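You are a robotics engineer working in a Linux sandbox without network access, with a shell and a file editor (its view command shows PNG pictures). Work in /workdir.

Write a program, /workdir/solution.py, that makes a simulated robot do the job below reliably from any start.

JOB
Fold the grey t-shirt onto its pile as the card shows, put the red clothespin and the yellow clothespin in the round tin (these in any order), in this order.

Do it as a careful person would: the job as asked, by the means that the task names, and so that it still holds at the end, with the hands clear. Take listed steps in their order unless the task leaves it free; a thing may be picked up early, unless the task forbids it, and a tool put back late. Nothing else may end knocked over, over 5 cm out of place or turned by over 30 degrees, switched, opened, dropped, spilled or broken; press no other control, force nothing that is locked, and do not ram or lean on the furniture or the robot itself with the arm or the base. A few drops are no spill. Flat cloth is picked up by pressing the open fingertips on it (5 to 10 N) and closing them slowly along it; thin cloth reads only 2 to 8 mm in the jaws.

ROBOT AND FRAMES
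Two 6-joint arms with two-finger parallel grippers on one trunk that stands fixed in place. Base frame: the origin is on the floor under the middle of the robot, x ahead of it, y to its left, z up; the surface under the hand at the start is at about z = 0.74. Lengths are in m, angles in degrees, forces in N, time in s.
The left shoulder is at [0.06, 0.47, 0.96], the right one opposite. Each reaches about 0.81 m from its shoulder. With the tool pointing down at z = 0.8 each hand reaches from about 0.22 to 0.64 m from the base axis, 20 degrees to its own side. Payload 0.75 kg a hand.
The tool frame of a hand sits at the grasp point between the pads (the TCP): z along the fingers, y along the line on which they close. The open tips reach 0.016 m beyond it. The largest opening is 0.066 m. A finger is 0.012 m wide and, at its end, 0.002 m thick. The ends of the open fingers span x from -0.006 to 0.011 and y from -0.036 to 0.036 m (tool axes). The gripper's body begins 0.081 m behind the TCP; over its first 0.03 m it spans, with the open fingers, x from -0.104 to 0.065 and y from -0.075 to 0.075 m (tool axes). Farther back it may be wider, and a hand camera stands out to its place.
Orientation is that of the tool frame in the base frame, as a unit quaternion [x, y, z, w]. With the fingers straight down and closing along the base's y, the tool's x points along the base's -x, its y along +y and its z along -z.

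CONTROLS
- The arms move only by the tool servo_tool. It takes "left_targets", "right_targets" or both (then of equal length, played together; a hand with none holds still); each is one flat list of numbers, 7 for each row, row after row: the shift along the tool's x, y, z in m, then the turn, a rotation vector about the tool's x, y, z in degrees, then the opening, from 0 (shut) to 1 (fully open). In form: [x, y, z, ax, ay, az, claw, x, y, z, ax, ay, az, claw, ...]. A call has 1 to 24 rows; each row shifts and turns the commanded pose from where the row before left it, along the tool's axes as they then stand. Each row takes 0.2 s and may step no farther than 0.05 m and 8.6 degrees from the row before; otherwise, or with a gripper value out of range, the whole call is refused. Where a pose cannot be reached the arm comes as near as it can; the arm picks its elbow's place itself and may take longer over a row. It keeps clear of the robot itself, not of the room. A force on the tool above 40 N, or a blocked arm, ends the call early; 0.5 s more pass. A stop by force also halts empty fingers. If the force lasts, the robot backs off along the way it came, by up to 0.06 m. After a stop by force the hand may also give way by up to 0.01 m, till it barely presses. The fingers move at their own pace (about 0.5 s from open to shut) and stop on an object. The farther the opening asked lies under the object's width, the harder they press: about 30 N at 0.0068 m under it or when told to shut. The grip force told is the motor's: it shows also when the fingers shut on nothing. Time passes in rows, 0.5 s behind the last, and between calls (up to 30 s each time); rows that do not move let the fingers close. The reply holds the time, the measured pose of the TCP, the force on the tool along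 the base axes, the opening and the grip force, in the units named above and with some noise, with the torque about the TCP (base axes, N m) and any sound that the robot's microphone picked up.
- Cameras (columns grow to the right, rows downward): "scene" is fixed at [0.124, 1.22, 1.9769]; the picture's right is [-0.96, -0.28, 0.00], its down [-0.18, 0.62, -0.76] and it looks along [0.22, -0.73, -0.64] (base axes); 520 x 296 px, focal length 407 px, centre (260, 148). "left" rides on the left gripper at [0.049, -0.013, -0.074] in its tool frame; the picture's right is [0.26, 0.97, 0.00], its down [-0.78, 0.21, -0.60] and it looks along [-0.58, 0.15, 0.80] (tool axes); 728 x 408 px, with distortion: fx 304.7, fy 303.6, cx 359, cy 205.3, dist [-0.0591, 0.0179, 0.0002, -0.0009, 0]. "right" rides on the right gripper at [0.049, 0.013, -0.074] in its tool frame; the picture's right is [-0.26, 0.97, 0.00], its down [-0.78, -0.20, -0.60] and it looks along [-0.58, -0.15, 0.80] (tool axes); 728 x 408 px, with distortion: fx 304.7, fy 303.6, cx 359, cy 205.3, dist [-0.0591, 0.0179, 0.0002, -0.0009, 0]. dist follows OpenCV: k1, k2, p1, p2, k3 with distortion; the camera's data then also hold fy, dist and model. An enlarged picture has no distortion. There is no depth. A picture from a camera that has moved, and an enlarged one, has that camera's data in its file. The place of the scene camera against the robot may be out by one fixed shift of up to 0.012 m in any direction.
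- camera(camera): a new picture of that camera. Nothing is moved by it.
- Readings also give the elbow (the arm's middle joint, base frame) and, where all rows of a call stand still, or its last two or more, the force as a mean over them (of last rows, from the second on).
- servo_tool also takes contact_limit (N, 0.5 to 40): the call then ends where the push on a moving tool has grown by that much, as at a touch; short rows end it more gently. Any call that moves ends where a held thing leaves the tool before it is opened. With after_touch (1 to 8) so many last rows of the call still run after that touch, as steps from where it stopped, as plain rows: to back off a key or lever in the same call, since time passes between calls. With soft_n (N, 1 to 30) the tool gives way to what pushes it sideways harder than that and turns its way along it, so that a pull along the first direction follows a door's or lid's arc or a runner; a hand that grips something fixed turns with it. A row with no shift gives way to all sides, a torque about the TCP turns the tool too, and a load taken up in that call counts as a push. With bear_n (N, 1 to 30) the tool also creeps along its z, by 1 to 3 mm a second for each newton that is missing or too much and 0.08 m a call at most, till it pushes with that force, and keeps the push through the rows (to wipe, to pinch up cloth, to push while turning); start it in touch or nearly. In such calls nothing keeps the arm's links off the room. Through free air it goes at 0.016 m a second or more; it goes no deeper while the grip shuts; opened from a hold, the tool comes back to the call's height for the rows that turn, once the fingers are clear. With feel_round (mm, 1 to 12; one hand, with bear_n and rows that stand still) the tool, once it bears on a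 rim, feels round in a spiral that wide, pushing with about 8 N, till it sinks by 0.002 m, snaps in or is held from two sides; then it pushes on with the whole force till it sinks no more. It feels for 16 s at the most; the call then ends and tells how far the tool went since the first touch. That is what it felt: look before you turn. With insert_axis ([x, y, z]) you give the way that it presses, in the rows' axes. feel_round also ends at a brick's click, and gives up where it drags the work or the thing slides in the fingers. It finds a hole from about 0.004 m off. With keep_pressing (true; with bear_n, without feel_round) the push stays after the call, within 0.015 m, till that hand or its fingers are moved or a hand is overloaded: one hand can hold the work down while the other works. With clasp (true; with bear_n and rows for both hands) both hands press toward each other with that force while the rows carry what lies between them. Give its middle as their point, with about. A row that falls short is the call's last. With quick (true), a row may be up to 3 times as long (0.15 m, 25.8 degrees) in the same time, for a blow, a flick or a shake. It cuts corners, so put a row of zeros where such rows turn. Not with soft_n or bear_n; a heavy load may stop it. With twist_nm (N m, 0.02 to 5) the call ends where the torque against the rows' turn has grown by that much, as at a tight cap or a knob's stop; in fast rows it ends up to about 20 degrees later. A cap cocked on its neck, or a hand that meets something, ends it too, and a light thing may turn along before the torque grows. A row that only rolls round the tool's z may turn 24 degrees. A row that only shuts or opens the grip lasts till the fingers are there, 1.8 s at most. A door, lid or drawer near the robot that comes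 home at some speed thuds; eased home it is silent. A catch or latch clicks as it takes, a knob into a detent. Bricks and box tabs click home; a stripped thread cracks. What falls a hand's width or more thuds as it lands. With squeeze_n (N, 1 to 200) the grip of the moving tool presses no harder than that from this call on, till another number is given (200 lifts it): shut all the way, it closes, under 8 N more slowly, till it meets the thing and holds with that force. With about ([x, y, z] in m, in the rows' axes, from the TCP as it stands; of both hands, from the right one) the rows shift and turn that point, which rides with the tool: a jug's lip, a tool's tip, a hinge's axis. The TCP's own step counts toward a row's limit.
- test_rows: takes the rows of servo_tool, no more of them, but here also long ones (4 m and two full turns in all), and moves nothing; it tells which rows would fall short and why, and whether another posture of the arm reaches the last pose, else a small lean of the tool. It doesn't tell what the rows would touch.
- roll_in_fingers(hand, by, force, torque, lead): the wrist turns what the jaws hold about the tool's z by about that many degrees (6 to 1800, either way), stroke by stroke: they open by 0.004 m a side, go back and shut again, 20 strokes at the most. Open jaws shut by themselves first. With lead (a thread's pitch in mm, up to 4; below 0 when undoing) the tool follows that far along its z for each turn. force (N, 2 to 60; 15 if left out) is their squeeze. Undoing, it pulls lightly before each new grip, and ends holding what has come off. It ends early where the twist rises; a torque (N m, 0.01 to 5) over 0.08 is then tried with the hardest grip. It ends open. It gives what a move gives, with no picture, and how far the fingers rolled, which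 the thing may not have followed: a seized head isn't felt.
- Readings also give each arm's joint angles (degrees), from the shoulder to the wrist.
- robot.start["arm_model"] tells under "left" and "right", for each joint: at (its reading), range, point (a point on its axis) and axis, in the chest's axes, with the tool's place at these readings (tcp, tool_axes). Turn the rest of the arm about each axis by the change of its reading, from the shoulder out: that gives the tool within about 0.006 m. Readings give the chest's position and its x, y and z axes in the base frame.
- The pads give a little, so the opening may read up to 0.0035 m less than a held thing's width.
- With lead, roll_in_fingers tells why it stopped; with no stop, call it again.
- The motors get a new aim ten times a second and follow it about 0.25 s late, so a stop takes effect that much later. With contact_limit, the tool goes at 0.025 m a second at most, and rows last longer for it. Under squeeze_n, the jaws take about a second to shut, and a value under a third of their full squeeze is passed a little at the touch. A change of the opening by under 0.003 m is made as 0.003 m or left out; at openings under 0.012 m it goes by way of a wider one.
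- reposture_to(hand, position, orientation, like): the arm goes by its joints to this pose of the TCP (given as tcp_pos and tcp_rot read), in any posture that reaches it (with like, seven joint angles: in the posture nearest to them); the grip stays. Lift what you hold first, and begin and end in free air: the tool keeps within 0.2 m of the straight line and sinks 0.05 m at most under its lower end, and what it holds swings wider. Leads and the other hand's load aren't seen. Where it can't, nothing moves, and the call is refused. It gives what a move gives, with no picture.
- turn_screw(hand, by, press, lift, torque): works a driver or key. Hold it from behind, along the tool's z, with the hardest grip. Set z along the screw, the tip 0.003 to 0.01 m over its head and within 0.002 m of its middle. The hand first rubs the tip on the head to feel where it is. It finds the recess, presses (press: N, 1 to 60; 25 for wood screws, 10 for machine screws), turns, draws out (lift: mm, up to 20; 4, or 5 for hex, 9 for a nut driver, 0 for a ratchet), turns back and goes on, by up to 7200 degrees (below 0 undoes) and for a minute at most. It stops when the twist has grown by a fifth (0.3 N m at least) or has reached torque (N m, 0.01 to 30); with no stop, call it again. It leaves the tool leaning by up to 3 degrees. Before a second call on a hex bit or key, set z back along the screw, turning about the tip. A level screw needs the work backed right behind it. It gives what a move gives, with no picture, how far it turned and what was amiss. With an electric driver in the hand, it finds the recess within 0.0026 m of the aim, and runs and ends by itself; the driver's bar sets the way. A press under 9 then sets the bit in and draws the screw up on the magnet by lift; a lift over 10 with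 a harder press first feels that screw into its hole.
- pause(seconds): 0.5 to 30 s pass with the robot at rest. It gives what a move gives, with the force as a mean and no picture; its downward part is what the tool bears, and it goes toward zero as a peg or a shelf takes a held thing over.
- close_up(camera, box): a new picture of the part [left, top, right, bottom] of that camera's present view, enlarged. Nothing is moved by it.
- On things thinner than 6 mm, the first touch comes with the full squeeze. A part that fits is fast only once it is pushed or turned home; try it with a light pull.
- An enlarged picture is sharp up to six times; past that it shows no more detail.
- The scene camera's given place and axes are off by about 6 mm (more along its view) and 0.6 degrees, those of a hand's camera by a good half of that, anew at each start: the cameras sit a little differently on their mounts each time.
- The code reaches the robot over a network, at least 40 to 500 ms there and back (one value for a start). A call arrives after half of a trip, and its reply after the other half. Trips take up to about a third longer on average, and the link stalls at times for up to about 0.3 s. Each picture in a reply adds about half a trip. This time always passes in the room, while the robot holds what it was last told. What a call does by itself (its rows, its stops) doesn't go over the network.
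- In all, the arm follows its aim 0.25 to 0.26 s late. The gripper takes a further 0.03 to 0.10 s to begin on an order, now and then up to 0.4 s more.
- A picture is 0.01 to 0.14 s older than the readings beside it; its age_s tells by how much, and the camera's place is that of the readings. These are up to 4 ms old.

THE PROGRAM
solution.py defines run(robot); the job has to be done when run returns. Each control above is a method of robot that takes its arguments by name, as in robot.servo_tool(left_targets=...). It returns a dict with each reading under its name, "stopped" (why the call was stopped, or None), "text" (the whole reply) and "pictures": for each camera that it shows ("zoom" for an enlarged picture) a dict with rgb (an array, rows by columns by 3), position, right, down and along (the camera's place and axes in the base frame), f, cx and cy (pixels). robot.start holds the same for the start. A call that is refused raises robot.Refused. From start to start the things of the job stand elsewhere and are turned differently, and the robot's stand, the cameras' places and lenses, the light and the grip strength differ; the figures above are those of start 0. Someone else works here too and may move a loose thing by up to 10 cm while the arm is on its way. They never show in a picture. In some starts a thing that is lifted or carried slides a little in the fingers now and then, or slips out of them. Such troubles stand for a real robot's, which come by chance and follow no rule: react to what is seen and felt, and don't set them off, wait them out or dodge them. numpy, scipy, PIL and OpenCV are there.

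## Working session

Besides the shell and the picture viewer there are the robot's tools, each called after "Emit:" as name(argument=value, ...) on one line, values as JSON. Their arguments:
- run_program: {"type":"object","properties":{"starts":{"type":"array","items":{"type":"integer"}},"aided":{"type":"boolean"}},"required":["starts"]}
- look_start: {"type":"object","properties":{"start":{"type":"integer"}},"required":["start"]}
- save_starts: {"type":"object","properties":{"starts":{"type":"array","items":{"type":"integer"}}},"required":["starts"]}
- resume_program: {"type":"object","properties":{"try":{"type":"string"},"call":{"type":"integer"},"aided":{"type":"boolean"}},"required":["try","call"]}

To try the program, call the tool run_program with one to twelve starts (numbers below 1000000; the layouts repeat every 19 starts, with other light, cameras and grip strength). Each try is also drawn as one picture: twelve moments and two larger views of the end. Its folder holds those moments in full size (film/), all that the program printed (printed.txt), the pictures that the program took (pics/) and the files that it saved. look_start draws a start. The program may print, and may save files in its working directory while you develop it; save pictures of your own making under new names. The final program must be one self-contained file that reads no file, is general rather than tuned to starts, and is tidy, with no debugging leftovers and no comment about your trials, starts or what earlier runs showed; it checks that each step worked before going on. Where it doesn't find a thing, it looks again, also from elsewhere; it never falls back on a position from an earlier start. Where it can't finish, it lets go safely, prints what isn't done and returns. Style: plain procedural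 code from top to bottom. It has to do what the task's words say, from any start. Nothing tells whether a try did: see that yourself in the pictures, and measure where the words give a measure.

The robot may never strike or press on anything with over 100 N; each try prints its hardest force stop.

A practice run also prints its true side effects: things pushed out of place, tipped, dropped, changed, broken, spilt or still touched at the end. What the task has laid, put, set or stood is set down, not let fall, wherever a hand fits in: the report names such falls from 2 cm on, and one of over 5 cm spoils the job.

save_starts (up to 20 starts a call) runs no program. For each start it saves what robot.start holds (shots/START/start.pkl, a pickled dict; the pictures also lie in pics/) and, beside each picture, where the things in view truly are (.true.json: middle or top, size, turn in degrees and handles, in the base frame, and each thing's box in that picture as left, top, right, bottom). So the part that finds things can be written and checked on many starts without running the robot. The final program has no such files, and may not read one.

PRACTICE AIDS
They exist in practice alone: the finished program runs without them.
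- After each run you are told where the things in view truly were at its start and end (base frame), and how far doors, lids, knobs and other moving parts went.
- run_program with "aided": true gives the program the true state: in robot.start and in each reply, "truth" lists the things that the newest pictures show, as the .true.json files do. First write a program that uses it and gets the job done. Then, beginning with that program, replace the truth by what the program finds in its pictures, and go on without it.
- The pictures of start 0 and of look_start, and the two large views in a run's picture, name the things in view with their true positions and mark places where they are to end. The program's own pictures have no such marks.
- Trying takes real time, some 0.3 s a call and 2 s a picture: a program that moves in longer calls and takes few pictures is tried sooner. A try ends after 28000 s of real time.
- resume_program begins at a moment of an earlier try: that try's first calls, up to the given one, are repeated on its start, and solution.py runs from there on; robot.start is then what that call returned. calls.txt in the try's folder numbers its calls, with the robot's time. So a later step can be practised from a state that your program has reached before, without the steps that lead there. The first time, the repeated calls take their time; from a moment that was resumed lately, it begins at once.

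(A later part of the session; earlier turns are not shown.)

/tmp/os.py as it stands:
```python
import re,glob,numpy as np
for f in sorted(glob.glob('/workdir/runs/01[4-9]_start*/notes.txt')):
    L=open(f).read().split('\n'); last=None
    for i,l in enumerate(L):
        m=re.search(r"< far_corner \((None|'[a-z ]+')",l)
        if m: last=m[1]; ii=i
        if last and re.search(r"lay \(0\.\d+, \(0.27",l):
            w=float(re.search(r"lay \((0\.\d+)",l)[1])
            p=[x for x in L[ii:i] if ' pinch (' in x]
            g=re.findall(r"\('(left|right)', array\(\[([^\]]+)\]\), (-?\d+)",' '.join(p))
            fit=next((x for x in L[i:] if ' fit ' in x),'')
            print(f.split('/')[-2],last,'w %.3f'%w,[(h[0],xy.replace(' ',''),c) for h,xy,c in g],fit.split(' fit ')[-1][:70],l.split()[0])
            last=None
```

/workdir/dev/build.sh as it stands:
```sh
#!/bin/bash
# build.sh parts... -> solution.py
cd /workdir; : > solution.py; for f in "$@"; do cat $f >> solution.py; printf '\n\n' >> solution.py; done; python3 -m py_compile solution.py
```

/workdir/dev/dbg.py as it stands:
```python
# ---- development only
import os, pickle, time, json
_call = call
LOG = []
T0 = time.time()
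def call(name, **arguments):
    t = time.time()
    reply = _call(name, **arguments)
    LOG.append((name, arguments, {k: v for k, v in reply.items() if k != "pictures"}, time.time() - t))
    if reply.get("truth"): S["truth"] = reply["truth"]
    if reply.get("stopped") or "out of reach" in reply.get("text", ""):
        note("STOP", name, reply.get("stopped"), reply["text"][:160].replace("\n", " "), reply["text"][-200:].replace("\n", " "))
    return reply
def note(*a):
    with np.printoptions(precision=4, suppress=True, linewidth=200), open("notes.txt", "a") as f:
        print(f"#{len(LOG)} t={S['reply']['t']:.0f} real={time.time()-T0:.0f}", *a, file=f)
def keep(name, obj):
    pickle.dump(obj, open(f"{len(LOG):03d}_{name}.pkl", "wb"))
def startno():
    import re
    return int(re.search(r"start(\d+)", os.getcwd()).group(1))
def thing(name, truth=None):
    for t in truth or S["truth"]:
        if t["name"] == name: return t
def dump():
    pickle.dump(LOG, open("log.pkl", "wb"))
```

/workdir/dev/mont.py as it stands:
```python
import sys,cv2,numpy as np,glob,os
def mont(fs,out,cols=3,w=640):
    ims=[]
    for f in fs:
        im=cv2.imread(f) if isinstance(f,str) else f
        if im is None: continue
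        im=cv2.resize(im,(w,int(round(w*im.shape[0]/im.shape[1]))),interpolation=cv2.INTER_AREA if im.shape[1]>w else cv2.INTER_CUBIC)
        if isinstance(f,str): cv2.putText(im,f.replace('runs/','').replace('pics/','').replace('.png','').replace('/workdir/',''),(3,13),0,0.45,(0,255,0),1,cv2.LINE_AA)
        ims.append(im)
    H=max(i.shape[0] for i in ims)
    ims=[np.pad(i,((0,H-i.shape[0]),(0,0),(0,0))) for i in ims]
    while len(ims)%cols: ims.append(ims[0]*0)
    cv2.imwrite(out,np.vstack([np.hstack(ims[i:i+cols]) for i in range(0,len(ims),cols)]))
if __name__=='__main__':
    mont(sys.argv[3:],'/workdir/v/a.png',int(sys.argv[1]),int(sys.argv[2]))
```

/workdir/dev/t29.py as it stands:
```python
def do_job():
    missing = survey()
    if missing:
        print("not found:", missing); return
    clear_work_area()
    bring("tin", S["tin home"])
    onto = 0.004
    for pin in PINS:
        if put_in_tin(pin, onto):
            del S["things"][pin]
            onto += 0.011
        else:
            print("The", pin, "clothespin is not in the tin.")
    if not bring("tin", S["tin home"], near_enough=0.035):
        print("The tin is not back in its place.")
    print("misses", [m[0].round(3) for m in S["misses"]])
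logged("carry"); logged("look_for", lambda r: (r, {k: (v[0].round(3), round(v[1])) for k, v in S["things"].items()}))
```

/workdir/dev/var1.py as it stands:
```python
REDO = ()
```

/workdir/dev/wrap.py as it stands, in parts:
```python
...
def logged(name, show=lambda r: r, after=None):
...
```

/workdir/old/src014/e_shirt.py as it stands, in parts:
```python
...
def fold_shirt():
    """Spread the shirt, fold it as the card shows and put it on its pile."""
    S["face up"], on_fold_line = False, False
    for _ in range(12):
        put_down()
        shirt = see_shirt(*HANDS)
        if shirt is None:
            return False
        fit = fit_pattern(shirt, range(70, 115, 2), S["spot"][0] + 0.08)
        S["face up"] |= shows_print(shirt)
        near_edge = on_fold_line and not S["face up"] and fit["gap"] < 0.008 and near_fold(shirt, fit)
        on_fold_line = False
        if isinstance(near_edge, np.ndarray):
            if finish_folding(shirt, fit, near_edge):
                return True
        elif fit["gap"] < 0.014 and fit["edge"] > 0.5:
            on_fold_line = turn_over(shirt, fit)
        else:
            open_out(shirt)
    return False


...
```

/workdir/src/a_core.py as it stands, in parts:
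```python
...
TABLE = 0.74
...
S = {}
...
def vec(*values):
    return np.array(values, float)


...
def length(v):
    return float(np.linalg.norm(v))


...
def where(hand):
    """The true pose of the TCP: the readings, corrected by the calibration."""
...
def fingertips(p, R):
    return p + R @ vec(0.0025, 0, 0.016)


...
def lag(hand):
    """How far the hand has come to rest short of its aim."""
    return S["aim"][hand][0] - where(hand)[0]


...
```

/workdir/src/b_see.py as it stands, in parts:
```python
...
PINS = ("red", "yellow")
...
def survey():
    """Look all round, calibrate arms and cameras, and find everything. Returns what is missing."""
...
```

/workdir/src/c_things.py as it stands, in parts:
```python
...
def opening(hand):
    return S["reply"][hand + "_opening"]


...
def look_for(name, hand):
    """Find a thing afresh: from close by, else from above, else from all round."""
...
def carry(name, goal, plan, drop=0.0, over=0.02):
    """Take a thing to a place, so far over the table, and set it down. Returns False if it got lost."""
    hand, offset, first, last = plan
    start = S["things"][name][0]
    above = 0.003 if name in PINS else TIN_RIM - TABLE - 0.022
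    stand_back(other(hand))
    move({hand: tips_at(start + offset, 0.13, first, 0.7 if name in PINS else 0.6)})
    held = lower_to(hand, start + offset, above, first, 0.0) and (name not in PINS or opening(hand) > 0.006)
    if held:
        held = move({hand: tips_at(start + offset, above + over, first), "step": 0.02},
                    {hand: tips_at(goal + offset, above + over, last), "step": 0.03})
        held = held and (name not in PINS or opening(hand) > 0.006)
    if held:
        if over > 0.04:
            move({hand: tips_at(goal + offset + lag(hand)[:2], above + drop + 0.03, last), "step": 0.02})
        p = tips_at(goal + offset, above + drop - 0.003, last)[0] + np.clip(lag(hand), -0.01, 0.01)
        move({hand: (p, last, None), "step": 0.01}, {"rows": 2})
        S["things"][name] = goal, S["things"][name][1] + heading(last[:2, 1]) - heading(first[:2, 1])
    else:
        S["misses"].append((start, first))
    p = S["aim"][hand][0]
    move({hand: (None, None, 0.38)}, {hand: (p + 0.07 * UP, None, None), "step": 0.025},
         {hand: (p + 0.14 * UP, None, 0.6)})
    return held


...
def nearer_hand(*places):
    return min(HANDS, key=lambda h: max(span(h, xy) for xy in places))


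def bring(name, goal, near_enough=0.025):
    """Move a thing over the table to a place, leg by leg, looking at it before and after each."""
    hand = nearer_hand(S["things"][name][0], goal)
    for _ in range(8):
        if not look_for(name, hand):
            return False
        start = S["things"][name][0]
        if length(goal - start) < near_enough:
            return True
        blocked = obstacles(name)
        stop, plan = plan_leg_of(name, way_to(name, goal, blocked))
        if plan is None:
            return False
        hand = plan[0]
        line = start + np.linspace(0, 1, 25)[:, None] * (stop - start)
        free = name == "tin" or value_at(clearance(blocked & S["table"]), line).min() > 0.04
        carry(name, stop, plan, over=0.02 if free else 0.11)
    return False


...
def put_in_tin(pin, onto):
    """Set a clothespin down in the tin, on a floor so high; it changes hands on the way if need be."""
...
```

```bash
cd /workdir && python - <<'E'
import re
f='src/c_things.py'; s=open(f).read()
old='''    held = lower_to(hand, start + offset, above, first, 0.0) and (name not in PINS or opening(hand) > 0.006)
'''
new='''    # The fingertips may be higher than they are read, so each miss of a clothespin takes them deeper.
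    deeper = 0.005 * min(sum(length(start - place) < 0.04 for place, _ in S["misses"]), 3) * (name in PINS)
    held = lower_to(hand, start + offset, above - deeper, first, 0.0) and (name not in PINS or opening(hand) > 0.006)
'''
assert old in s; s=s.replace(old,new)
old='''    for _ in range(8):
        if not look_for(pin, nearer_hand(S["things"][pin][0])):'''
assert old in s; s=s.replace(old,old.replace('range(8)','range(12)'))
open(f,'w').write(s)
E
cat > dev/t31.py <<'E'
_lower = lower_to
def lower_to(hand, xy, above, R, grip, rows=()):
    r = _lower(hand, xy, above, R, grip, rows)
    note("lower", hand, xy, "above", above, "ok", r, "tips", fingertips(*where(hand)) - (0, 0, TABLE), "lag", lag(hand), "open", opening(hand), "F", S["reply"][hand + "_force"], "q", S["reply"][hand + "_joint angles"])
    return r
E
dev/build.sh src/[a-g]_*.py dev/dbg.py dev/wrap.py dev/var1.py dev/t29.py dev/t31.py; head -3 runs/030_start61/calls.txt
```

```text
1 2.3 s servo_tool
2 2.7 s camera
3 3.3 s camera
```

Emit:
resume_program(try="030_start61", call=0)

```text
refused: call: 1 to 473 in that try
```

Emit:
resume_program(try="030_start61", call=1)

```text
start 61: the program ran to its end; ended at 302 s after 138 calls; force stops 0; side effects: none; picture: runs/031_start61/film.png
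truly, at the start (base frame, m): grey t-shirt middle [0.553, -0.329, 0.766], its own corners (two of the hem, then the upper outer ends) [[0.497, -0.352, 0.746], [0.524, -0.305, 0.742], [0.562, -0.363, 0.741], [0.552, -0.183, 0.747]], the middle of its top edge [0.593, -0.291, 0.742], 20% lying open; red clothespin middle [0.349, 0.113, 0.745], turned 78.0 degrees; tin top [0.525, 0.018, 0.744], turned -124.0 degrees; yellow clothespin middle [0.42, -0.115, 0.745], turned -172.0 degrees; round tin middle [0.525, 0.018, 0.765], turned -124.0 degrees
truly, at the end (base frame, m): grey t-shirt middle [0.553, -0.329, 0.766], its own corners (two of the hem, then the upper outer ends) [[0.497, -0.352, 0.746], [0.524, -0.305, 0.742], [0.562, -0.363, 0.741], [0.552, -0.183, 0.747]], the middle of its top edge [0.593, -0.291, 0.742], 20% lying open; red clothespin middle [0.523, -0.002, 0.749], turned 63.0 degrees; tin top [0.522, 0.006, 0.744], turned -120.0 degrees; yellow clothespin middle [0.52, 0.001, 0.76], turned -156.0 degrees; round tin middle [0.522, 0.006, 0.765], turned -120.0 degrees; folded grey t-shirt middle [0.408, -0.713, 0.771], turned -83.0 degrees; folded grey t-shirt middle [0.409, -0.704, 0.75], turned -85.0 degrees
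misses []
```

```bash
cd /workdir; grep -E "lower|look_for \(" runs/031_start61/notes.txt | cut -c1-290; grep -n "things\"\]\[name\]\|S\[\"errors\"\] *=\|S\[\"errors\"\]\[.*\] *[+-]\?=" src/*.py | head -20
```

```text
#33 t=57 real=96 < look_for (True, {'tin': (array([0.52 , 0.016]), 0), 'red': (array([0.344, 0.113]), -102), 'yellow': (array([ 0.412, -0.117]), 8)})
#36 t=68 real=106 lower right [0.3439 0.1126] above 0.003 ok True tips [ 0.3426  0.1113 -0.0021] lag [ 0.0016 -0.0007  0.0009] open 0.0134 F [-10.9, -20.6, 4.7] q [64.2, 65.8, 0.0, 40.0, 1.4, 55.6, 163.0]
#43 t=86 real=132 < look_for (True, {'tin': (array([0.52 , 0.016]), 0), 'red': (array([ 0.592, -0.526]), -104), 'yellow': (array([ 0.412, -0.117]), 8)})
#45 t=89 real=136 < look_for (True, {'tin': (array([0.52 , 0.016]), 0), 'red': (array([ 0.592, -0.526]), -104), 'yellow': (array([ 0.414, -0.116]), 8)})
#48 t=96 real=143 lower right [ 0.4135 -0.1157] above 0.003 ok True tips [ 0.4134 -0.1154  0.0013] lag [-0.0029 -0.0034 -0.0048] open 0.0134 F [2.0, 2.0, 5.0] q [46.3, 44.6, 0.0, 80.8, -2.8, 50.5, 37.1]
#55 t=111 real=171 < look_for (True, {'tin': (array([0.52 , 0.016]), 0), 'red': (array([ 0.592, -0.526]), -104), 'yellow': (array([ 0.595, -0.627]), 8)})
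#57 t=115 real=175 < look_for (True, {'tin': (array([0.522, 0.015]), 0), 'red': (array([ 0.592, -0.526]), -104), 'yellow': (array([ 0.595, -0.627]), 8)})
#60 t=122 real=182 < look_for (True, {'tin': (array([0.519, 0.015]), 0), 'red': (array([ 0.592, -0.526]), -104), 'yellow': (array([ 0.595, -0.627]), 8)})
#63 t=131 real=188 lower right [ 0.5157 -0.0379] above 0.028000000000000046 ok True tips [ 0.5112 -0.0414  0.0094] lag [0.0012 0.0005 0.0133] open 0.0042 F [19.8, 21.8, -0.4] q [48.4, 68.8, 0.0, 31.0, -12.7, 70.9, -124.7]
#68 t=144 real=204 < look_for (True, {'tin': (array([ 0.339, -0.339]), 0), 'red': (array([ 0.592, -0.526]), -104), 'yellow': (array([ 0.595, -0.627]), 8)})
#71 t=150 real=209 lower right [ 0.3449 -0.392 ] above 0.028000000000000046 ok True tips [ 0.3436 -0.3901  0.0268] lag [-0.0023 -0.0063 -0.0022] open 0.0026 F [-0.5, -0.4, 4.4] q [16.7, 13.9, 0.0, 134.0, -1.8, 27.8, 8.3]
#76 t=159 real=218 < look_for (True, {'tin': (array([ 0.392, -0.469]), 0), 'red': (array([ 0.592, -0.526]), -104), 'yellow': (array([ 0.595, -0.627]), 8)})
#78 t=161 real=221 < look_for (True, {'tin': (array([ 0.392, -0.469]), 0), 'red': (array([ 0.592, -0.526]), -104), 'yellow': (array([ 0.595, -0.627]), 8)})
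#81 t=168 real=225 lower right [ 0.3975 -0.5217] above 0.028000000000000046 ok True tips [ 0.3975 -0.519   0.0271] lag [-0.0034 -0.0068 -0.0005] open 0.0026 F [3.1, -0.6, 6.4] q [-7.4, 19.5, 0.0, 123.4, -1.2, 33.1, -16.4]
#86 t=176 real=235 < look_for (True, {'tin': (array([ 0.345, -0.337]), 0), 'red': (array([ 0.592, -0.526]), -104), 'yellow': (array([ 0.595, -0.627]), 8)})
#89 t=185 real=242 lower right [ 0.3315 -0.3883] above 0.028000000000000046 ok True tips [ 0.3321 -0.387   0.027 ] lag [-0.003  -0.006  -0.0025] open 0.0026 F [-1.0, 0.1, 4.2] q [26.8, 8.9, 0.0, 146.8, -44.9, 12.1, -96.1]
#94 t=198 real=258 < look_for (True, {'tin': (array([0.523, 0.015]), 0), 'red': (array([ 0.592, -0.526]), -104), 'yellow': (array([ 0.595, -0.627]), 8)})
#96 t=202 real=263 < look_for (True, {'tin': (array([0.523, 0.015]), 0), 'red': (array([ 0.593, -0.526]), -104), 'yellow': (array([ 0.595, -0.627]), 8)})
#98 t=206 real=268 < look_for (True, {'tin': (array([0.523, 0.015]), 0), 'red': (array([ 0.593, -0.526]), -104), 'yellow': (array([ 0.595, -0.627]), 8)})
#100 t=210 real=273 < look_for (True, {'tin': (array([0.523, 0.015]), 0), 'red': (array([ 0.593, -0.526]), -104), 'yellow': (array([ 0.595, -0.627]), 8)})
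#103 t=219 real=282 lower right [ 0.5934 -0.5259] above 0.003 ok True tips [ 0.592  -0.5236  0.0019] lag [-0.0002 -0.0071  0.0012] open 0.0134 F [1.6, -2.4, 4.1] q [-14.4, 52.3, 0.0, 69.7, 25.5, 58.9, 74.1]
#112 t=241 real=317 < look_for (True, {'tin': (array([0.521, 0.005]), 0), 'red': (array([0.523, 0.015]), -119), 'yellow': (array([ 0.595, -0.627]), 8)})
#117 t=249 real=327 < look_for (True, {'tin': (array([0.521, 0.005]), 0), 'yellow': (array([ 0.595, -0.627]), 7)})
#119 t=254 real=332 < look_for (True, {'tin': (array([0.517, 0.003]), 0), 'yellow': (array([ 0.595, -0.627]), 7)})
#121 t=258 real=337 < look_for (True, {'tin': (array([0.517, 0.003]), 0), 'yellow': (array([ 0.595, -0.627]), 7)})
#124 t=267 real=346 lower right [ 0.5946 -0.6269] above 0.003 ok True tips [ 0.5948 -0.6238  0.0023] lag [-0.0019 -0.0079  0.0018] open 0.0134 F [0.7, 0.1, 4.0] q [-18.5, 44.2, 0.0, 84.8, 14.6, 30.9, 140.1]
#134 t=297 real=394 < look_for (True, {'tin': (array([0.52 , 0.004]), 0), 'yellow': (array([0.517, 0.003]), 22)})
#138 t=302 real=400 < look_for (True, {'tin': (array([0.52 , 0.003]), 0)})
src/a_core.py:354:    S["errors"] = dict(zip(HANDS, x.reshape(2, -1) * ERROR_SIZE))
src/c_things.py:49:    found = find_thing(look_at(hand, S["things"][name][0], 0.36), name)
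src/c_things.py:54:        S["things"][name] = found
src/c_things.py:68:    start, turn = S["things"][name]
src/c_things.py:108:    start = S["things"][name][0]
src/c_things.py:124:        S["things"][name] = goal, S["things"][name][1] + heading(last[:2, 1]) - heading(first[:2, 1])
src/c_things.py:135:    start = S["things"][name][0]
src/c_things.py:154:    start = S["things"][name][0]
src/c_things.py:169:    hand = nearer_hand(S["things"][name][0], goal)
src/c_things.py:173:        start = S["things"][name][0]
src/c_things.py:189:    start, size = S["things"][name][0], SIZE[name]
```

```bash
cd /workdir && cat > dev/t32.py <<'E'
def do_job():
    missing = survey()
    bring("yellow", vec(0.725, -0.397))
    put_in_tin("yellow", 0.004)
    print("misses", [m[0].round(3) for m in S["misses"]])
logged("carry"); logged("look_for", lambda r: (r, {k: (v[0].round(3), round(v[1])) for k, v in S["things"].items()}))
LIMIT = 300
E
dev/build.sh src/[a-g]_*.py dev/dbg.py dev/wrap.py dev/var1.py dev/t32.py dev/t31.py
```

```text
(no output)
```

Emit:
resume_program(try="030_start61", call=1)

```text
start 61: the program ran to its end; ended at 127 s after 61 calls; force stops 0; side effects: none; picture: runs/032_start61/film.png
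truly, at the start (base frame, m): grey t-shirt middle [0.553, -0.329, 0.766], its own corners (two of the hem, then the upper outer ends) [[0.497, -0.352, 0.746], [0.524, -0.305, 0.742], [0.562, -0.363, 0.741], [0.552, -0.183, 0.747]], the middle of its top edge [0.593, -0.291, 0.742], 20% lying open; red clothespin middle [0.349, 0.113, 0.745], turned 78.0 degrees; tin top [0.525, 0.018, 0.744], turned -124.0 degrees; yellow clothespin middle [0.42, -0.115, 0.745], turned -172.0 degrees; round tin middle [0.525, 0.018, 0.765], turned -124.0 degrees
truly, at the end (base frame, m): grey t-shirt middle [0.553, -0.329, 0.766], its own corners (two of the hem, then the upper outer ends) [[0.497, -0.352, 0.746], [0.524, -0.305, 0.742], [0.562, -0.363, 0.741], [0.552, -0.183, 0.747]], the middle of its top edge [0.593, -0.291, 0.742], 20% lying open; red clothespin middle [0.349, 0.113, 0.745], turned 78.0 degrees; tin top [0.516, 0.011, 0.744], turned -125.0 degrees; yellow clothespin middle [0.507, 0.007, 0.749], turned -172.0 degrees; round tin middle [0.516, 0.011, 0.765], turned -125.0 degrees; folded grey t-shirt middle [0.408, -0.713, 0.771], turned -83.0 degrees; folded grey t-shirt middle [0.409, -0.704, 0.75], turned -85.0 degrees
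misses []
```

```bash
cd /workdir; grep -E "lower|look_for \(|STOP" runs/032_start61/notes.txt | cut -c1-290
```

```text
#33 t=57 real=93 < look_for (True, {'tin': (array([0.52 , 0.015]), 0), 'red': (array([0.346, 0.111]), -102), 'yellow': (array([ 0.413, -0.117]), 7)})
#36 t=67 real=106 lower right [ 0.4127 -0.1174] above 0.003 ok True tips [ 0.4135 -0.1174  0.002 ] lag [-0.004  -0.0034 -0.0052] open 0.0134 F [2.4, 3.1, 4.8] q [53.9, 38.5, 0.0, 96.4, -31.9, 32.8, -100.4]
#42 t=83 real=149 < look_for (True, {'tin': (array([0.52 , 0.015]), 0), 'red': (array([0.346, 0.111]), -102), 'yellow': (array([ 0.73 , -0.395]), -7)})
#44 t=86 real=152 < look_for (True, {'tin': (array([0.52 , 0.015]), 0), 'red': (array([0.346, 0.111]), -102), 'yellow': (array([ 0.732, -0.395]), -7)})
#46 t=89 real=158 < look_for (True, {'tin': (array([0.519, 0.013]), 0), 'red': (array([0.346, 0.111]), -102), 'yellow': (array([ 0.732, -0.395]), -7)})
#48 t=93 real=164 < look_for (True, {'tin': (array([0.519, 0.013]), 0), 'red': (array([0.346, 0.111]), -102), 'yellow': (array([ 0.743, -0.394]), -7)})
#51 t=103 real=194 lower right [ 0.7434 -0.3936] above 0.003 ok True tips [ 0.7428 -0.3896  0.0031] lag [-0.0013 -0.0084 -0.0016] open 0.0144 F [-18.9, -2.9, 5.6] q [10.4, 66.4, 0.0, 40.9, -12.0, 41.9, -158.8]
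#59 t=124 real=230 < look_for (True, {'tin': (array([0.512, 0.01 ]), 0), 'red': (array([0.346, 0.111]), -102), 'yellow': (array([0.519, 0.013]), 8)})
```

```bash
cd /workdir && dev/build.sh src/[a-g]_*.py && python - <<'E'
s=open('/workdir/solution.py').read().rstrip('\n')+'\n'
open('/workdir/solution.py','w').write(s)
print(max(map(len,s.splitlines())), len(s.splitlines()))
E
diff old/clean030.py solution.py; python -m py_compile solution.py && cp solution.py old/clean033.py; grep -nE "open\(|pickle|imwrite|truth|time\." solution.py
```

```text
120 1671
813c813,815
<     held = lower_to(hand, start + offset, above, first, 0.0) and (name not in PINS or opening(hand) > 0.006)
---
>     # The fingertips may be higher than they are read, so each miss of a clothespin takes them deeper.
>     deeper = 0.005 * min(sum(length(start - place) < 0.04 for place, _ in S["misses"]), 3) * (name in PINS)
>     held = lower_to(hand, start + offset, above - deeper, first, 0.0) and (name not in PINS or opening(hand) > 0.006)
927c929
<     for _ in range(8):
---
>     for _ in range(12):
1241:def lies_open(shirt, fit):
1631:        elif lies_open(shirt, fit) and turns < 2 + S["face up"]:
```

Emit:
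run_program(starts=[58,63,64,67,70,72,74,76,79,80], aided=false)

```text
start 58: the program ran to its end; ended at 679 s after 303 calls; force stops 0; side effects: none; picture: runs/033_start58/film.png
truly, at the start (base frame, m): grey t-shirt middle [0.507, -0.268, 0.766], its own corners (two of the hem, then the upper outer ends) [[0.451, -0.288, 0.746], [0.48, -0.243, 0.742], [0.515, -0.303, 0.741], [0.515, -0.123, 0.747]], the middle of its top edge [0.55, -0.233, 0.742], 21% lying open; red clothespin middle [0.358, 0.089, 0.745], turned -84.0 degrees; tin top [0.548, 0.172, 0.744], turned -76.0 degrees; yellow clothespin middle [0.259, 0.157, 0.745], turned 145.0 degrees; round tin middle [0.548, 0.172, 0.765], turned -76.0 degrees
truly, at the end (base frame, m): grey t-shirt middle [0.385, -0.67, 0.795], its own corners (two of the hem, then the upper outer ends) [[0.477, -0.619, 0.786], [0.478, -0.694, 0.788], [0.421, -0.612, 0.799], [0.41, -0.716, 0.797]], the middle of its top edge [0.517, -0.623, 0.784], 28% lying open; red clothespin middle [0.553, 0.172, 0.749], turned -95.0 degrees; tin top [0.553, 0.172, 0.744], turned -68.0 degrees; yellow clothespin middle [0.557, 0.177, 0.76], turned 8.0 degrees; round tin middle [0.553, 0.172, 0.765], turned -68.0 degrees; folded grey t-shirt middle [0.409, -0.667, 0.771], turned -77.0 degrees; folded grey t-shirt middle [0.408, -0.657, 0.75], turned -79.0 degrees; mug middle [0.83, 0.29, 0.787], turned -90.0 degrees

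start 63: the program ran to its end; ended at 540 s after 247 calls; force stops 0; side effects: none; picture: runs/033_start63/film.png
truly, at the start (base frame, m): grey t-shirt middle [0.471, -0.201, 0.766], its own corners (two of the hem, then the upper outer ends) [[0.419, -0.229, 0.746], [0.44, -0.18, 0.742], [0.485, -0.233, 0.741], [0.455, -0.056, 0.747]], the middle of its top edge [0.507, -0.159, 0.742], 20% lying open; red clothespin middle [0.265, 0.315, 0.745], turned -11.0 degrees; tin top [0.456, 0.117, 0.744], turned -61.0 degrees; yellow clothespin middle [0.334, 0.075, 0.745], turned 91.0 degrees; round tin middle [0.456, 0.117, 0.765], turned -61.0 degrees
truly, at the end (base frame, m): grey t-shirt middle [0.397, -0.449, 0.795], its own corners (two of the hem, then the upper outer ends) [[0.474, -0.431, 0.786], [0.485, -0.496, 0.786], [0.447, -0.388, 0.803], [0.438, -0.485, 0.799]], the middle of its top edge [0.53, -0.431, 0.783], 28% lying open; red clothespin middle [0.459, 0.113, 0.749], turned -12.0 degrees; tin top [0.457, 0.112, 0.744], turned -55.0 degrees; yellow clothespin middle [0.458, 0.114, 0.76], turned 91.0 degrees; round tin middle [0.457, 0.112, 0.765], turned -55.0 degrees; folded grey t-shirt middle [0.418, -0.459, 0.771], turned -86.0 degrees; folded grey t-shirt middle [0.418, -0.453, 0.75], turned -89.0 degrees

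start 64: the program ran to its end; ended at 731 s after 319 calls; force stops 0; side effects: none; picture: runs/033_start64/film.png
truly, at the start (base frame, m): grey t-shirt middle [0.521, -0.231, 0.766], its own corners (two of the hem, then the upper outer ends) [[0.463, -0.248, 0.746], [0.495, -0.204, 0.742], [0.526, -0.266, 0.741], [0.537, -0.086, 0.747]], the middle of its top edge [0.565, -0.198, 0.742], 21% lying open; red clothespin middle [0.525, 0.098, 0.745], turned 32.0 degrees; yellow clothespin middle [0.39, 0.082, 0.745], turned 57.0 degrees; round tin middle [0.527, -0.009, 0.765], turned -79.0 degrees
truly, at the end (base frame, m): grey t-shirt middle [0.448, -0.599, 0.793], its own corners (two of the hem, then the upper outer ends) [[0.557, -0.485, 0.78], [0.536, -0.645, 0.788], [0.481, -0.558, 0.799], [0.488, -0.614, 0.792]], the middle of its top edge [0.556, -0.584, 0.79], 29% lying open; red clothespin middle [0.529, -0.025, 0.749], turned 57.0 degrees; tin top [0.531, -0.019, 0.744], turned -77.0 degrees; yellow clothespin middle [0.532, -0.023, 0.76], turned -151.0 degrees; round tin middle [0.531, -0.019, 0.765], turned -77.0 degrees

start 67: the program ran to its end; ended at 644 s after 292 calls; force stops 0; side effects: none; picture: runs/033_start67/film.png
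truly, at the start (base frame, m): grey t-shirt middle [0.441, -0.359, 0.766], its own corners (two of the hem, then the upper outer ends) [[0.382, -0.37, 0.746], [0.418, -0.33, 0.742], [0.443, -0.394, 0.741], [0.47, -0.216, 0.747]], the middle of its top edge [0.488, -0.33, 0.742], 20% lying open; red clothespin middle [0.387, -0.062, 0.745], turned -148.0 degrees; tin top [0.518, 0.034, 0.744], turned -67.0 degrees; yellow clothespin middle [0.267, 0.029, 0.745], turned 36.0 degrees; round tin middle [0.518, 0.034, 0.765], turned -67.0 degrees
truly, at the end (base frame, m): grey t-shirt middle [0.413, -0.724, 0.795], its own corners (two of the hem, then the upper outer ends) [[0.463, -0.632, 0.786], [0.512, -0.708, 0.786], [0.434, -0.663, 0.803], [0.431, -0.743, 0.787]], the middle of its top edge [0.523, -0.657, 0.782], 28% lying open; red clothespin middle [0.509, 0.024, 0.749], turned -146.0 degrees; tin top [0.509, 0.023, 0.744], turned -71.0 degrees; yellow clothespin middle [0.509, 0.021, 0.76], turned -143.0 degrees; round tin middle [0.509, 0.023, 0.765], turned -71.0 degrees; folded grey t-shirt middle [0.425, -0.727, 0.771], turned -59.0 degrees

start 70: the program ran to its end; ended at 628 s after 317 calls; force stops 2, the hardest at 40 N; side effects: none; picture: runs/033_start70/film.png
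truly, at the start (base frame, m): grey t-shirt middle [0.505, -0.242, 0.766], its own corners (two of the hem, then the upper outer ends) [[0.449, -0.262, 0.746], [0.478, -0.217, 0.742], [0.513, -0.276, 0.741], [0.513, -0.097, 0.747]], the middle of its top edge [0.548, -0.207, 0.742], 21% lying open; red clothespin middle [0.347, 0.102, 0.745], turned 156.0 degrees; tin top [0.634, 0.203, 0.744], turned -77.0 degrees; yellow clothespin middle [0.504, 0.162, 0.745], turned -66.0 degrees
truly, at the end (base frame, m): grey t-shirt middle [0.467, -0.561, 0.795], its own corners (two of the hem, then the upper outer ends) [[0.567, -0.553, 0.786], [0.547, -0.64, 0.783], [0.525, -0.529, 0.803], [0.471, -0.602, 0.798]], the middle of its top edge [0.609, -0.557, 0.777], 28% lying open; red clothespin middle [0.638, 0.209, 0.749], turned -43.0 degrees; tin top [0.634, 0.207, 0.744], turned -71.0 degrees; yellow clothespin middle [0.636, 0.212, 0.76], turned -51.0 degrees; round tin middle [0.634, 0.207, 0.765], turned -71.0 degrees; folded grey t-shirt middle [0.48, -0.56, 0.771], turned -100.0 degrees; folded grey t-shirt middle [0.478, -0.562, 0.75], turned -103.0 degrees; mug middle [0.88, 0.34, 0.787], turned -90.0 degrees

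start 72: the program ran to its end; ended at 636 s after 319 calls; force stops 0; side effects: none; picture: runs/033_start72/film.png
truly, at the start (base frame, m): grey t-shirt middle [0.488, -0.144, 0.766], its own corners (two of the hem, then the upper outer ends) [[0.446, -0.187, 0.746], [0.452, -0.134, 0.742], [0.51, -0.171, 0.741], [0.428, -0.011, 0.747]], the middle of its top edge [0.509, -0.093, 0.742], 20% lying open; red clothespin middle [0.473, 0.084, 0.745], turned -177.0 degrees; tin top [0.494, 0.266, 0.744], turned -67.0 degrees; yellow clothespin middle [0.316, 0.286, 0.745], turned -157.0 degrees; round tin middle [0.494, 0.266, 0.765], turned -67.0 degrees
truly, at the end (base frame, m): grey t-shirt middle [0.385, -0.556, 0.795], its own corners (two of the hem, then the upper outer ends) [[0.468, -0.489, 0.783], [0.45, -0.642, 0.784], [0.434, -0.527, 0.806], [0.383, -0.518, 0.807]], the middle of its top edge [0.521, -0.564, 0.786], 29% lying open; red clothespin middle [0.498, 0.26, 0.749], turned -178.0 degrees; tin top [0.498, 0.261, 0.744], turned -69.0 degrees; yellow clothespin middle [0.5, 0.261, 0.76], turned -160.0 degrees; round tin middle [0.498, 0.261, 0.765], turned -69.0 degrees; mug middle [0.83, 0.39, 0.787], turned -90.0 degrees

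start 74: the program ran to its end; ended at 670 s after 345 calls; force stops 0; side effects: none; picture: runs/033_start74/film.png
truly, at the start (base frame, m): grey t-shirt middle [0.563, -0.229, 0.766], its own corners (two of the hem, then the upper outer ends) [[0.52, -0.27, 0.746], [0.528, -0.217, 0.742], [0.584, -0.257, 0.741], [0.509, -0.093, 0.747]], the middle of its top edge [0.587, -0.179, 0.742], 20% lying open; red clothespin middle [0.32, 0.215, 0.745], turned 141.0 degrees; tin top [0.497, 0.018, 0.744], turned 15.0 degrees; yellow clothespin middle [0.349, -0.084, 0.745], turned 28.0 degrees; round tin middle [0.497, 0.018, 0.765], turned 15.0 degrees
truly, at the end (base frame, m): grey t-shirt middle [0.433, -0.633, 0.794], its own corners (two of the hem, then the upper outer ends) [[0.499, -0.605, 0.784], [0.515, -0.665, 0.786], [0.503, -0.587, 0.791], [0.482, -0.641, 0.789]], the middle of its top edge [0.581, -0.615, 0.783], 27% lying open; red clothespin middle [0.492, 0.014, 0.749], turned -160.0 degrees; tin top [0.493, 0.02, 0.744], turned 22.0 degrees; yellow clothespin middle [0.495, 0.016, 0.76], turned -108.0 degrees; round tin middle [0.493, 0.02, 0.765], turned 22.0 degrees; folded grey t-shirt middle [0.47, -0.625, 0.771], turned -94.0 degrees; folded grey t-shirt middle [0.468, -0.625, 0.75], turned -96.0 degrees

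start 76: the program ran to its end; ended at 1007 s after 415 calls; force stops 0; side effects: none; picture: runs/033_start76/film.png
truly, at the start (base frame, m): grey t-shirt middle [0.518, -0.031, 0.766], its own corners (two of the hem, then the upper outer ends) [[0.459, -0.032, 0.746], [0.501, 0.001, 0.742], [0.515, -0.066, 0.741], [0.571, 0.105, 0.747]], the middle of its top edge [0.57, -0.011, 0.742], 20% lying open; red clothespin middle [0.389, 0.09, 0.745], turned 71.0 degrees; tin top [0.56, 0.301, 0.744], turned -118.0 degrees; yellow clothespin middle [0.484, 0.136, 0.745], turned -85.0 degrees; round tin middle [0.56, 0.301, 0.765], turned -118.0 degrees
truly, at the end (base frame, m): grey t-shirt middle [0.391, -0.483, 0.795], its own corners (two of the hem, then the upper outer ends) [[0.481, -0.447, 0.784], [0.462, -0.548, 0.786], [0.456, -0.447, 0.801], [0.395, -0.525, 0.803]], the middle of its top edge [0.537, -0.478, 0.782], 29% lying open; red clothespin middle [0.565, 0.306, 0.749], turned 70.0 degrees; tin top [0.563, 0.307, 0.744], turned -117.0 degrees; yellow clothespin middle [0.564, 0.312, 0.76], turned -84.0 degrees; round tin middle [0.563, 0.307, 0.765], turned -117.0 degrees; mug middle [0.88, 0.44, 0.787], turned -90.0 degrees

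start 79: the program ran to its end; ended at 683 s after 294 calls; force stops 0; side effects: none; picture: runs/033_start79/film.png
truly, at the start (base frame, m): grey t-shirt middle [0.562, -0.346, 0.766], its own corners (two of the hem, then the upper outer ends) [[0.503, -0.352, 0.746], [0.542, -0.315, 0.742], [0.561, -0.381, 0.741], [0.604, -0.206, 0.747]], the middle of its top edge [0.612, -0.322, 0.742], 20% lying open; red clothespin middle [0.37, -0.082, 0.745], turned 146.0 degrees; tin top [0.524, -0.008, 0.744], turned -113.0 degrees; yellow clothespin middle [0.512, 0.131, 0.745], turned 173.0 degrees; round tin middle [0.524, -0.008, 0.765], turned -113.0 degrees
truly, at the end (base frame, m): grey t-shirt middle [0.404, -0.62, 0.795], its own corners (two of the hem, then the upper outer ends) [[0.471, -0.572, 0.784], [0.508, -0.637, 0.786], [0.436, -0.559, 0.801], [0.45, -0.62, 0.794]], the middle of its top edge [0.529, -0.574, 0.783], 29% lying open; red clothespin middle [0.523, -0.022, 0.749], turned 57.0 degrees; tin top [0.524, -0.015, 0.744], turned -113.0 degrees; yellow clothespin middle [0.529, -0.019, 0.76], turned -123.0 degrees; round tin middle [0.524, -0.015, 0.765], turned -113.0 degrees

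start 80: the program ran to its end; ended at 750 s after 296 calls; force stops 1, the hardest at 40 N; side effects: none; picture: runs/033_start80/film.png
truly, at the start (base frame, m): grey t-shirt middle [0.553, -0.329, 0.766], its own corners (two of the hem, then the upper outer ends) [[0.497, -0.352, 0.746], [0.524, -0.305, 0.742], [0.562, -0.363, 0.741], [0.552, -0.183, 0.747]], the middle of its top edge [0.593, -0.291, 0.742], 20% lying open; red clothespin middle [0.349, 0.113, 0.745], turned 78.0 degrees; tin top [0.525, 0.018, 0.744], turned -124.0 degrees; yellow clothespin middle [0.42, -0.115, 0.745], turned -172.0 degrees; round tin middle [0.525, 0.018, 0.765], turned -124.0 degrees
truly, at the end (base frame, m): grey t-shirt middle [0.397, -0.707, 0.796], its own corners (two of the hem, then the upper outer ends) [[0.475, -0.687, 0.8], [0.49, -0.723, 0.786], [0.429, -0.651, 0.805], [0.419, -0.732, 0.788]], the middle of its top edge [0.518, -0.695, 0.783], 27% lying open; red clothespin middle [0.533, 0.005, 0.749], turned 77.0 degrees; tin top [0.529, 0.006, 0.744], turned -125.0 degrees; yellow clothespin middle [0.533, 0.001, 0.76], turned -155.0 degrees; round tin middle [0.529, 0.006, 0.765], turned -125.0 degrees; folded grey t-shirt middle [0.408, -0.713, 0.771], turned -83.0 degrees; folded grey t-shirt middle [0.409, -0.704, 0.75], turned -85.0 degrees
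```

```bash
cd /workdir; cmp solution.py old/clean033.py && echo "solution.py is the file that ran"; for k in 58 63 64 67 70 72 74 76 79 80; do echo "$k: $(cat runs/033_start$k/printed.txt)"; done; python dev/mont.py 4 460 $(for k in 58 63 64 67 70 72 74 76 79 80; do ls runs/033_start$k/pics/*zoom.png | tail -2 | head -1; done); cp v/a.png v/z033.png; timeout 120 python dev/measure.py 033; cp v/a.png v/m033.png
```

```text
solution.py is the file that ran
58: 
63: 
64: 
67: 
70: 
72: 
74: 
76: 
79: 
80: 
033_start58 looks 10 past pile L,R,far,near mm [ -9 -14   8  14] size 192.0 266.0 level 28 bump 8 worst [('long', 0.7), ('print', 0.65)]
033_start63 looks 9 past pile L,R,far,near mm [ -1 -14  14  20] size 200.0 278.0 level 26 bump 6 worst [('long', 0.9), ('long', 0.8)]
033_start64 looks 11 past pile L,R,far,near mm [11 -6 12  2] size 220.0 258.0 level 24 bump 12 worst [('long', 0.7), ('long', 0.7)]
033_start67 looks 10 past pile L,R,far,near mm [ -3 -11  12   0] size 201.0 256.0 level 28 bump 12 worst [('print', 0.7), ('short', 0.7)]
033_start70 looks 11 past pile L,R,far,near mm [-17  -4  22  10] size 194.0 276.0 level 30 bump 6 worst [('short', 0.7), ('short', 0.7)]
033_start72 looks 15 past pile L,R,far,near mm [ 7 -8 18 18] size 214.0 280.0 level 26 bump 16 worst [('long', 0.91), ('long', 0.91)]
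033_start74 looks 16 past pile L,R,far,near mm [-19  -4   2  24] size 192.0 270.0 level 28 bump 12 worst [('long', 1.1), ('long', 1.01)]
033_start76 looks 10 past pile L,R,far,near mm [-11  -4  14  22] size 200.0 280.0 level 30 bump 6 worst [('long', 1.0), ('long', 0.9)]
033_start79 looks 10 past pile L,R,far,near mm [ 1 -8  2 16] size 208.0 262.0 level 26 bump 8 worst [('short', 0.6), ('long', 0.6)]
033_start80 looks 11 past pile L,R,far,near mm [ -1 -10  18  -4] size 204.0 258.0 level 28 bump 12 worst [('bump', 0.63), ('short', 0.6)]
```

View /workdir/v/z033.png

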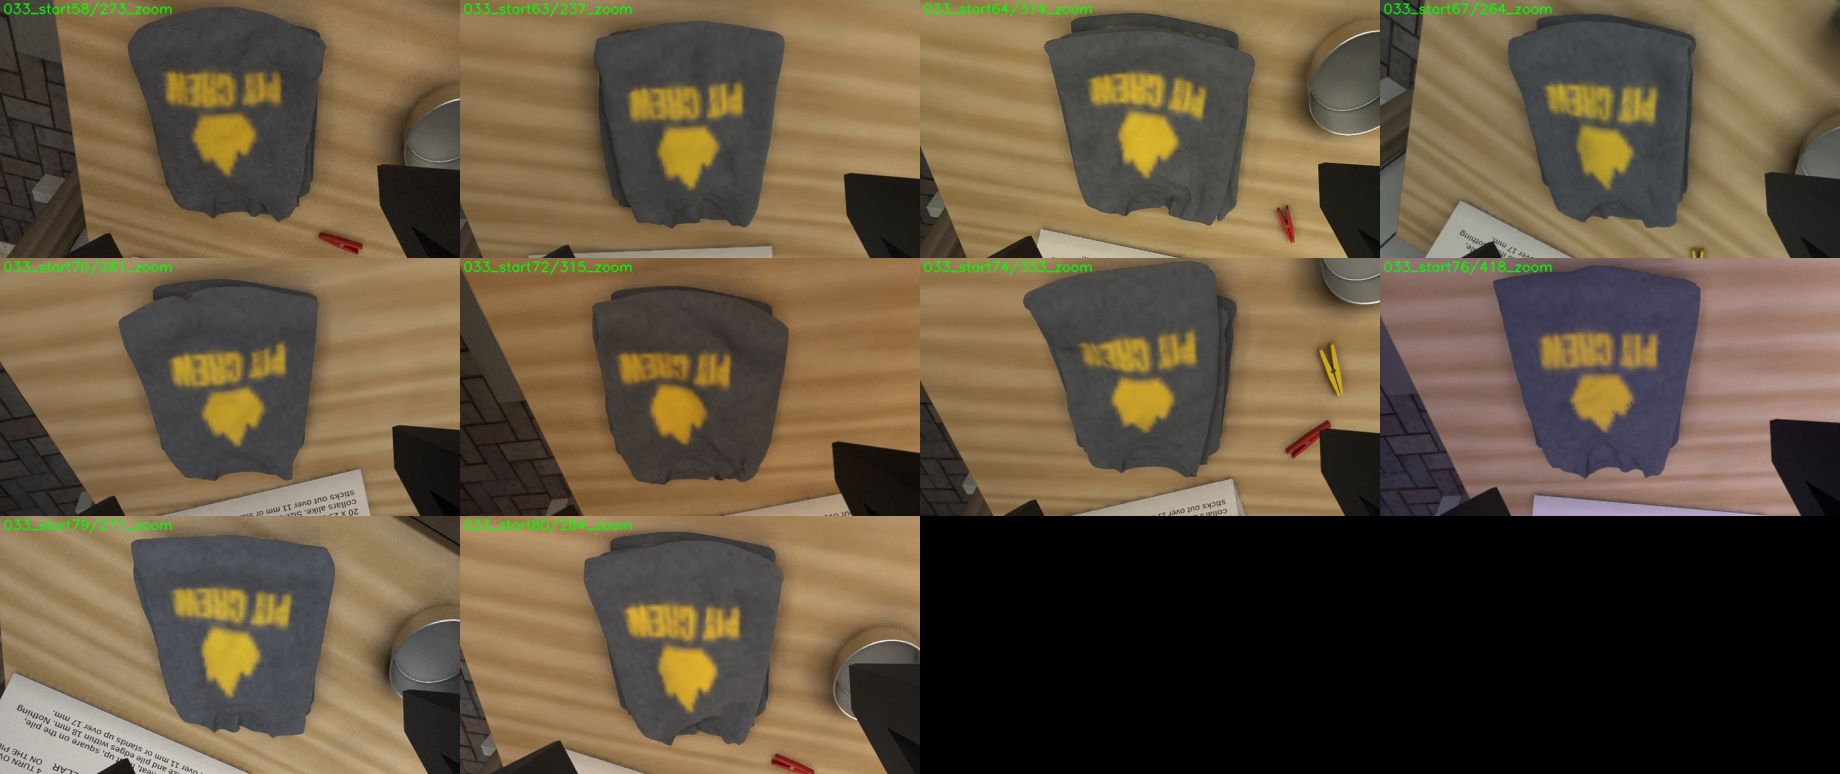

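View /workdir/v/m033.png

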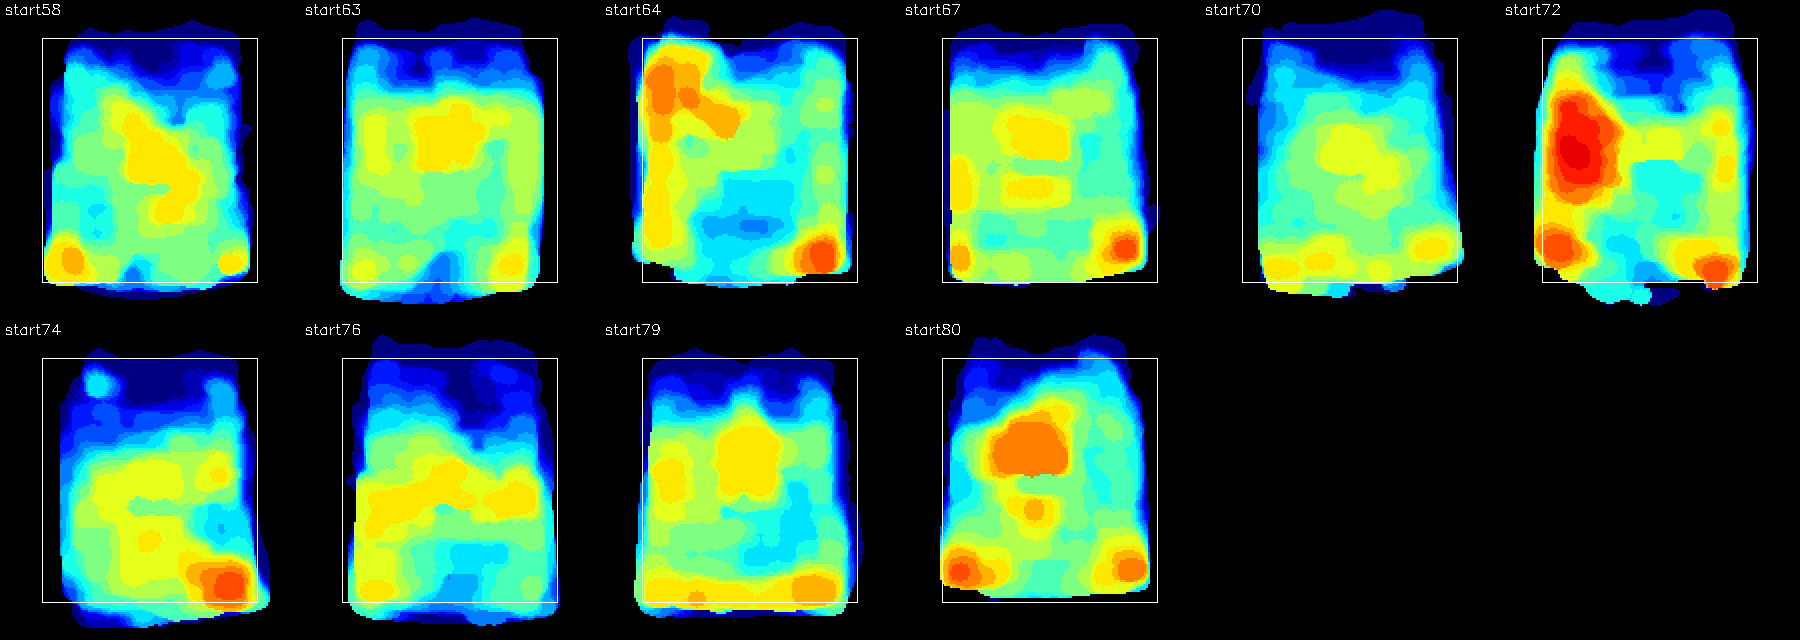

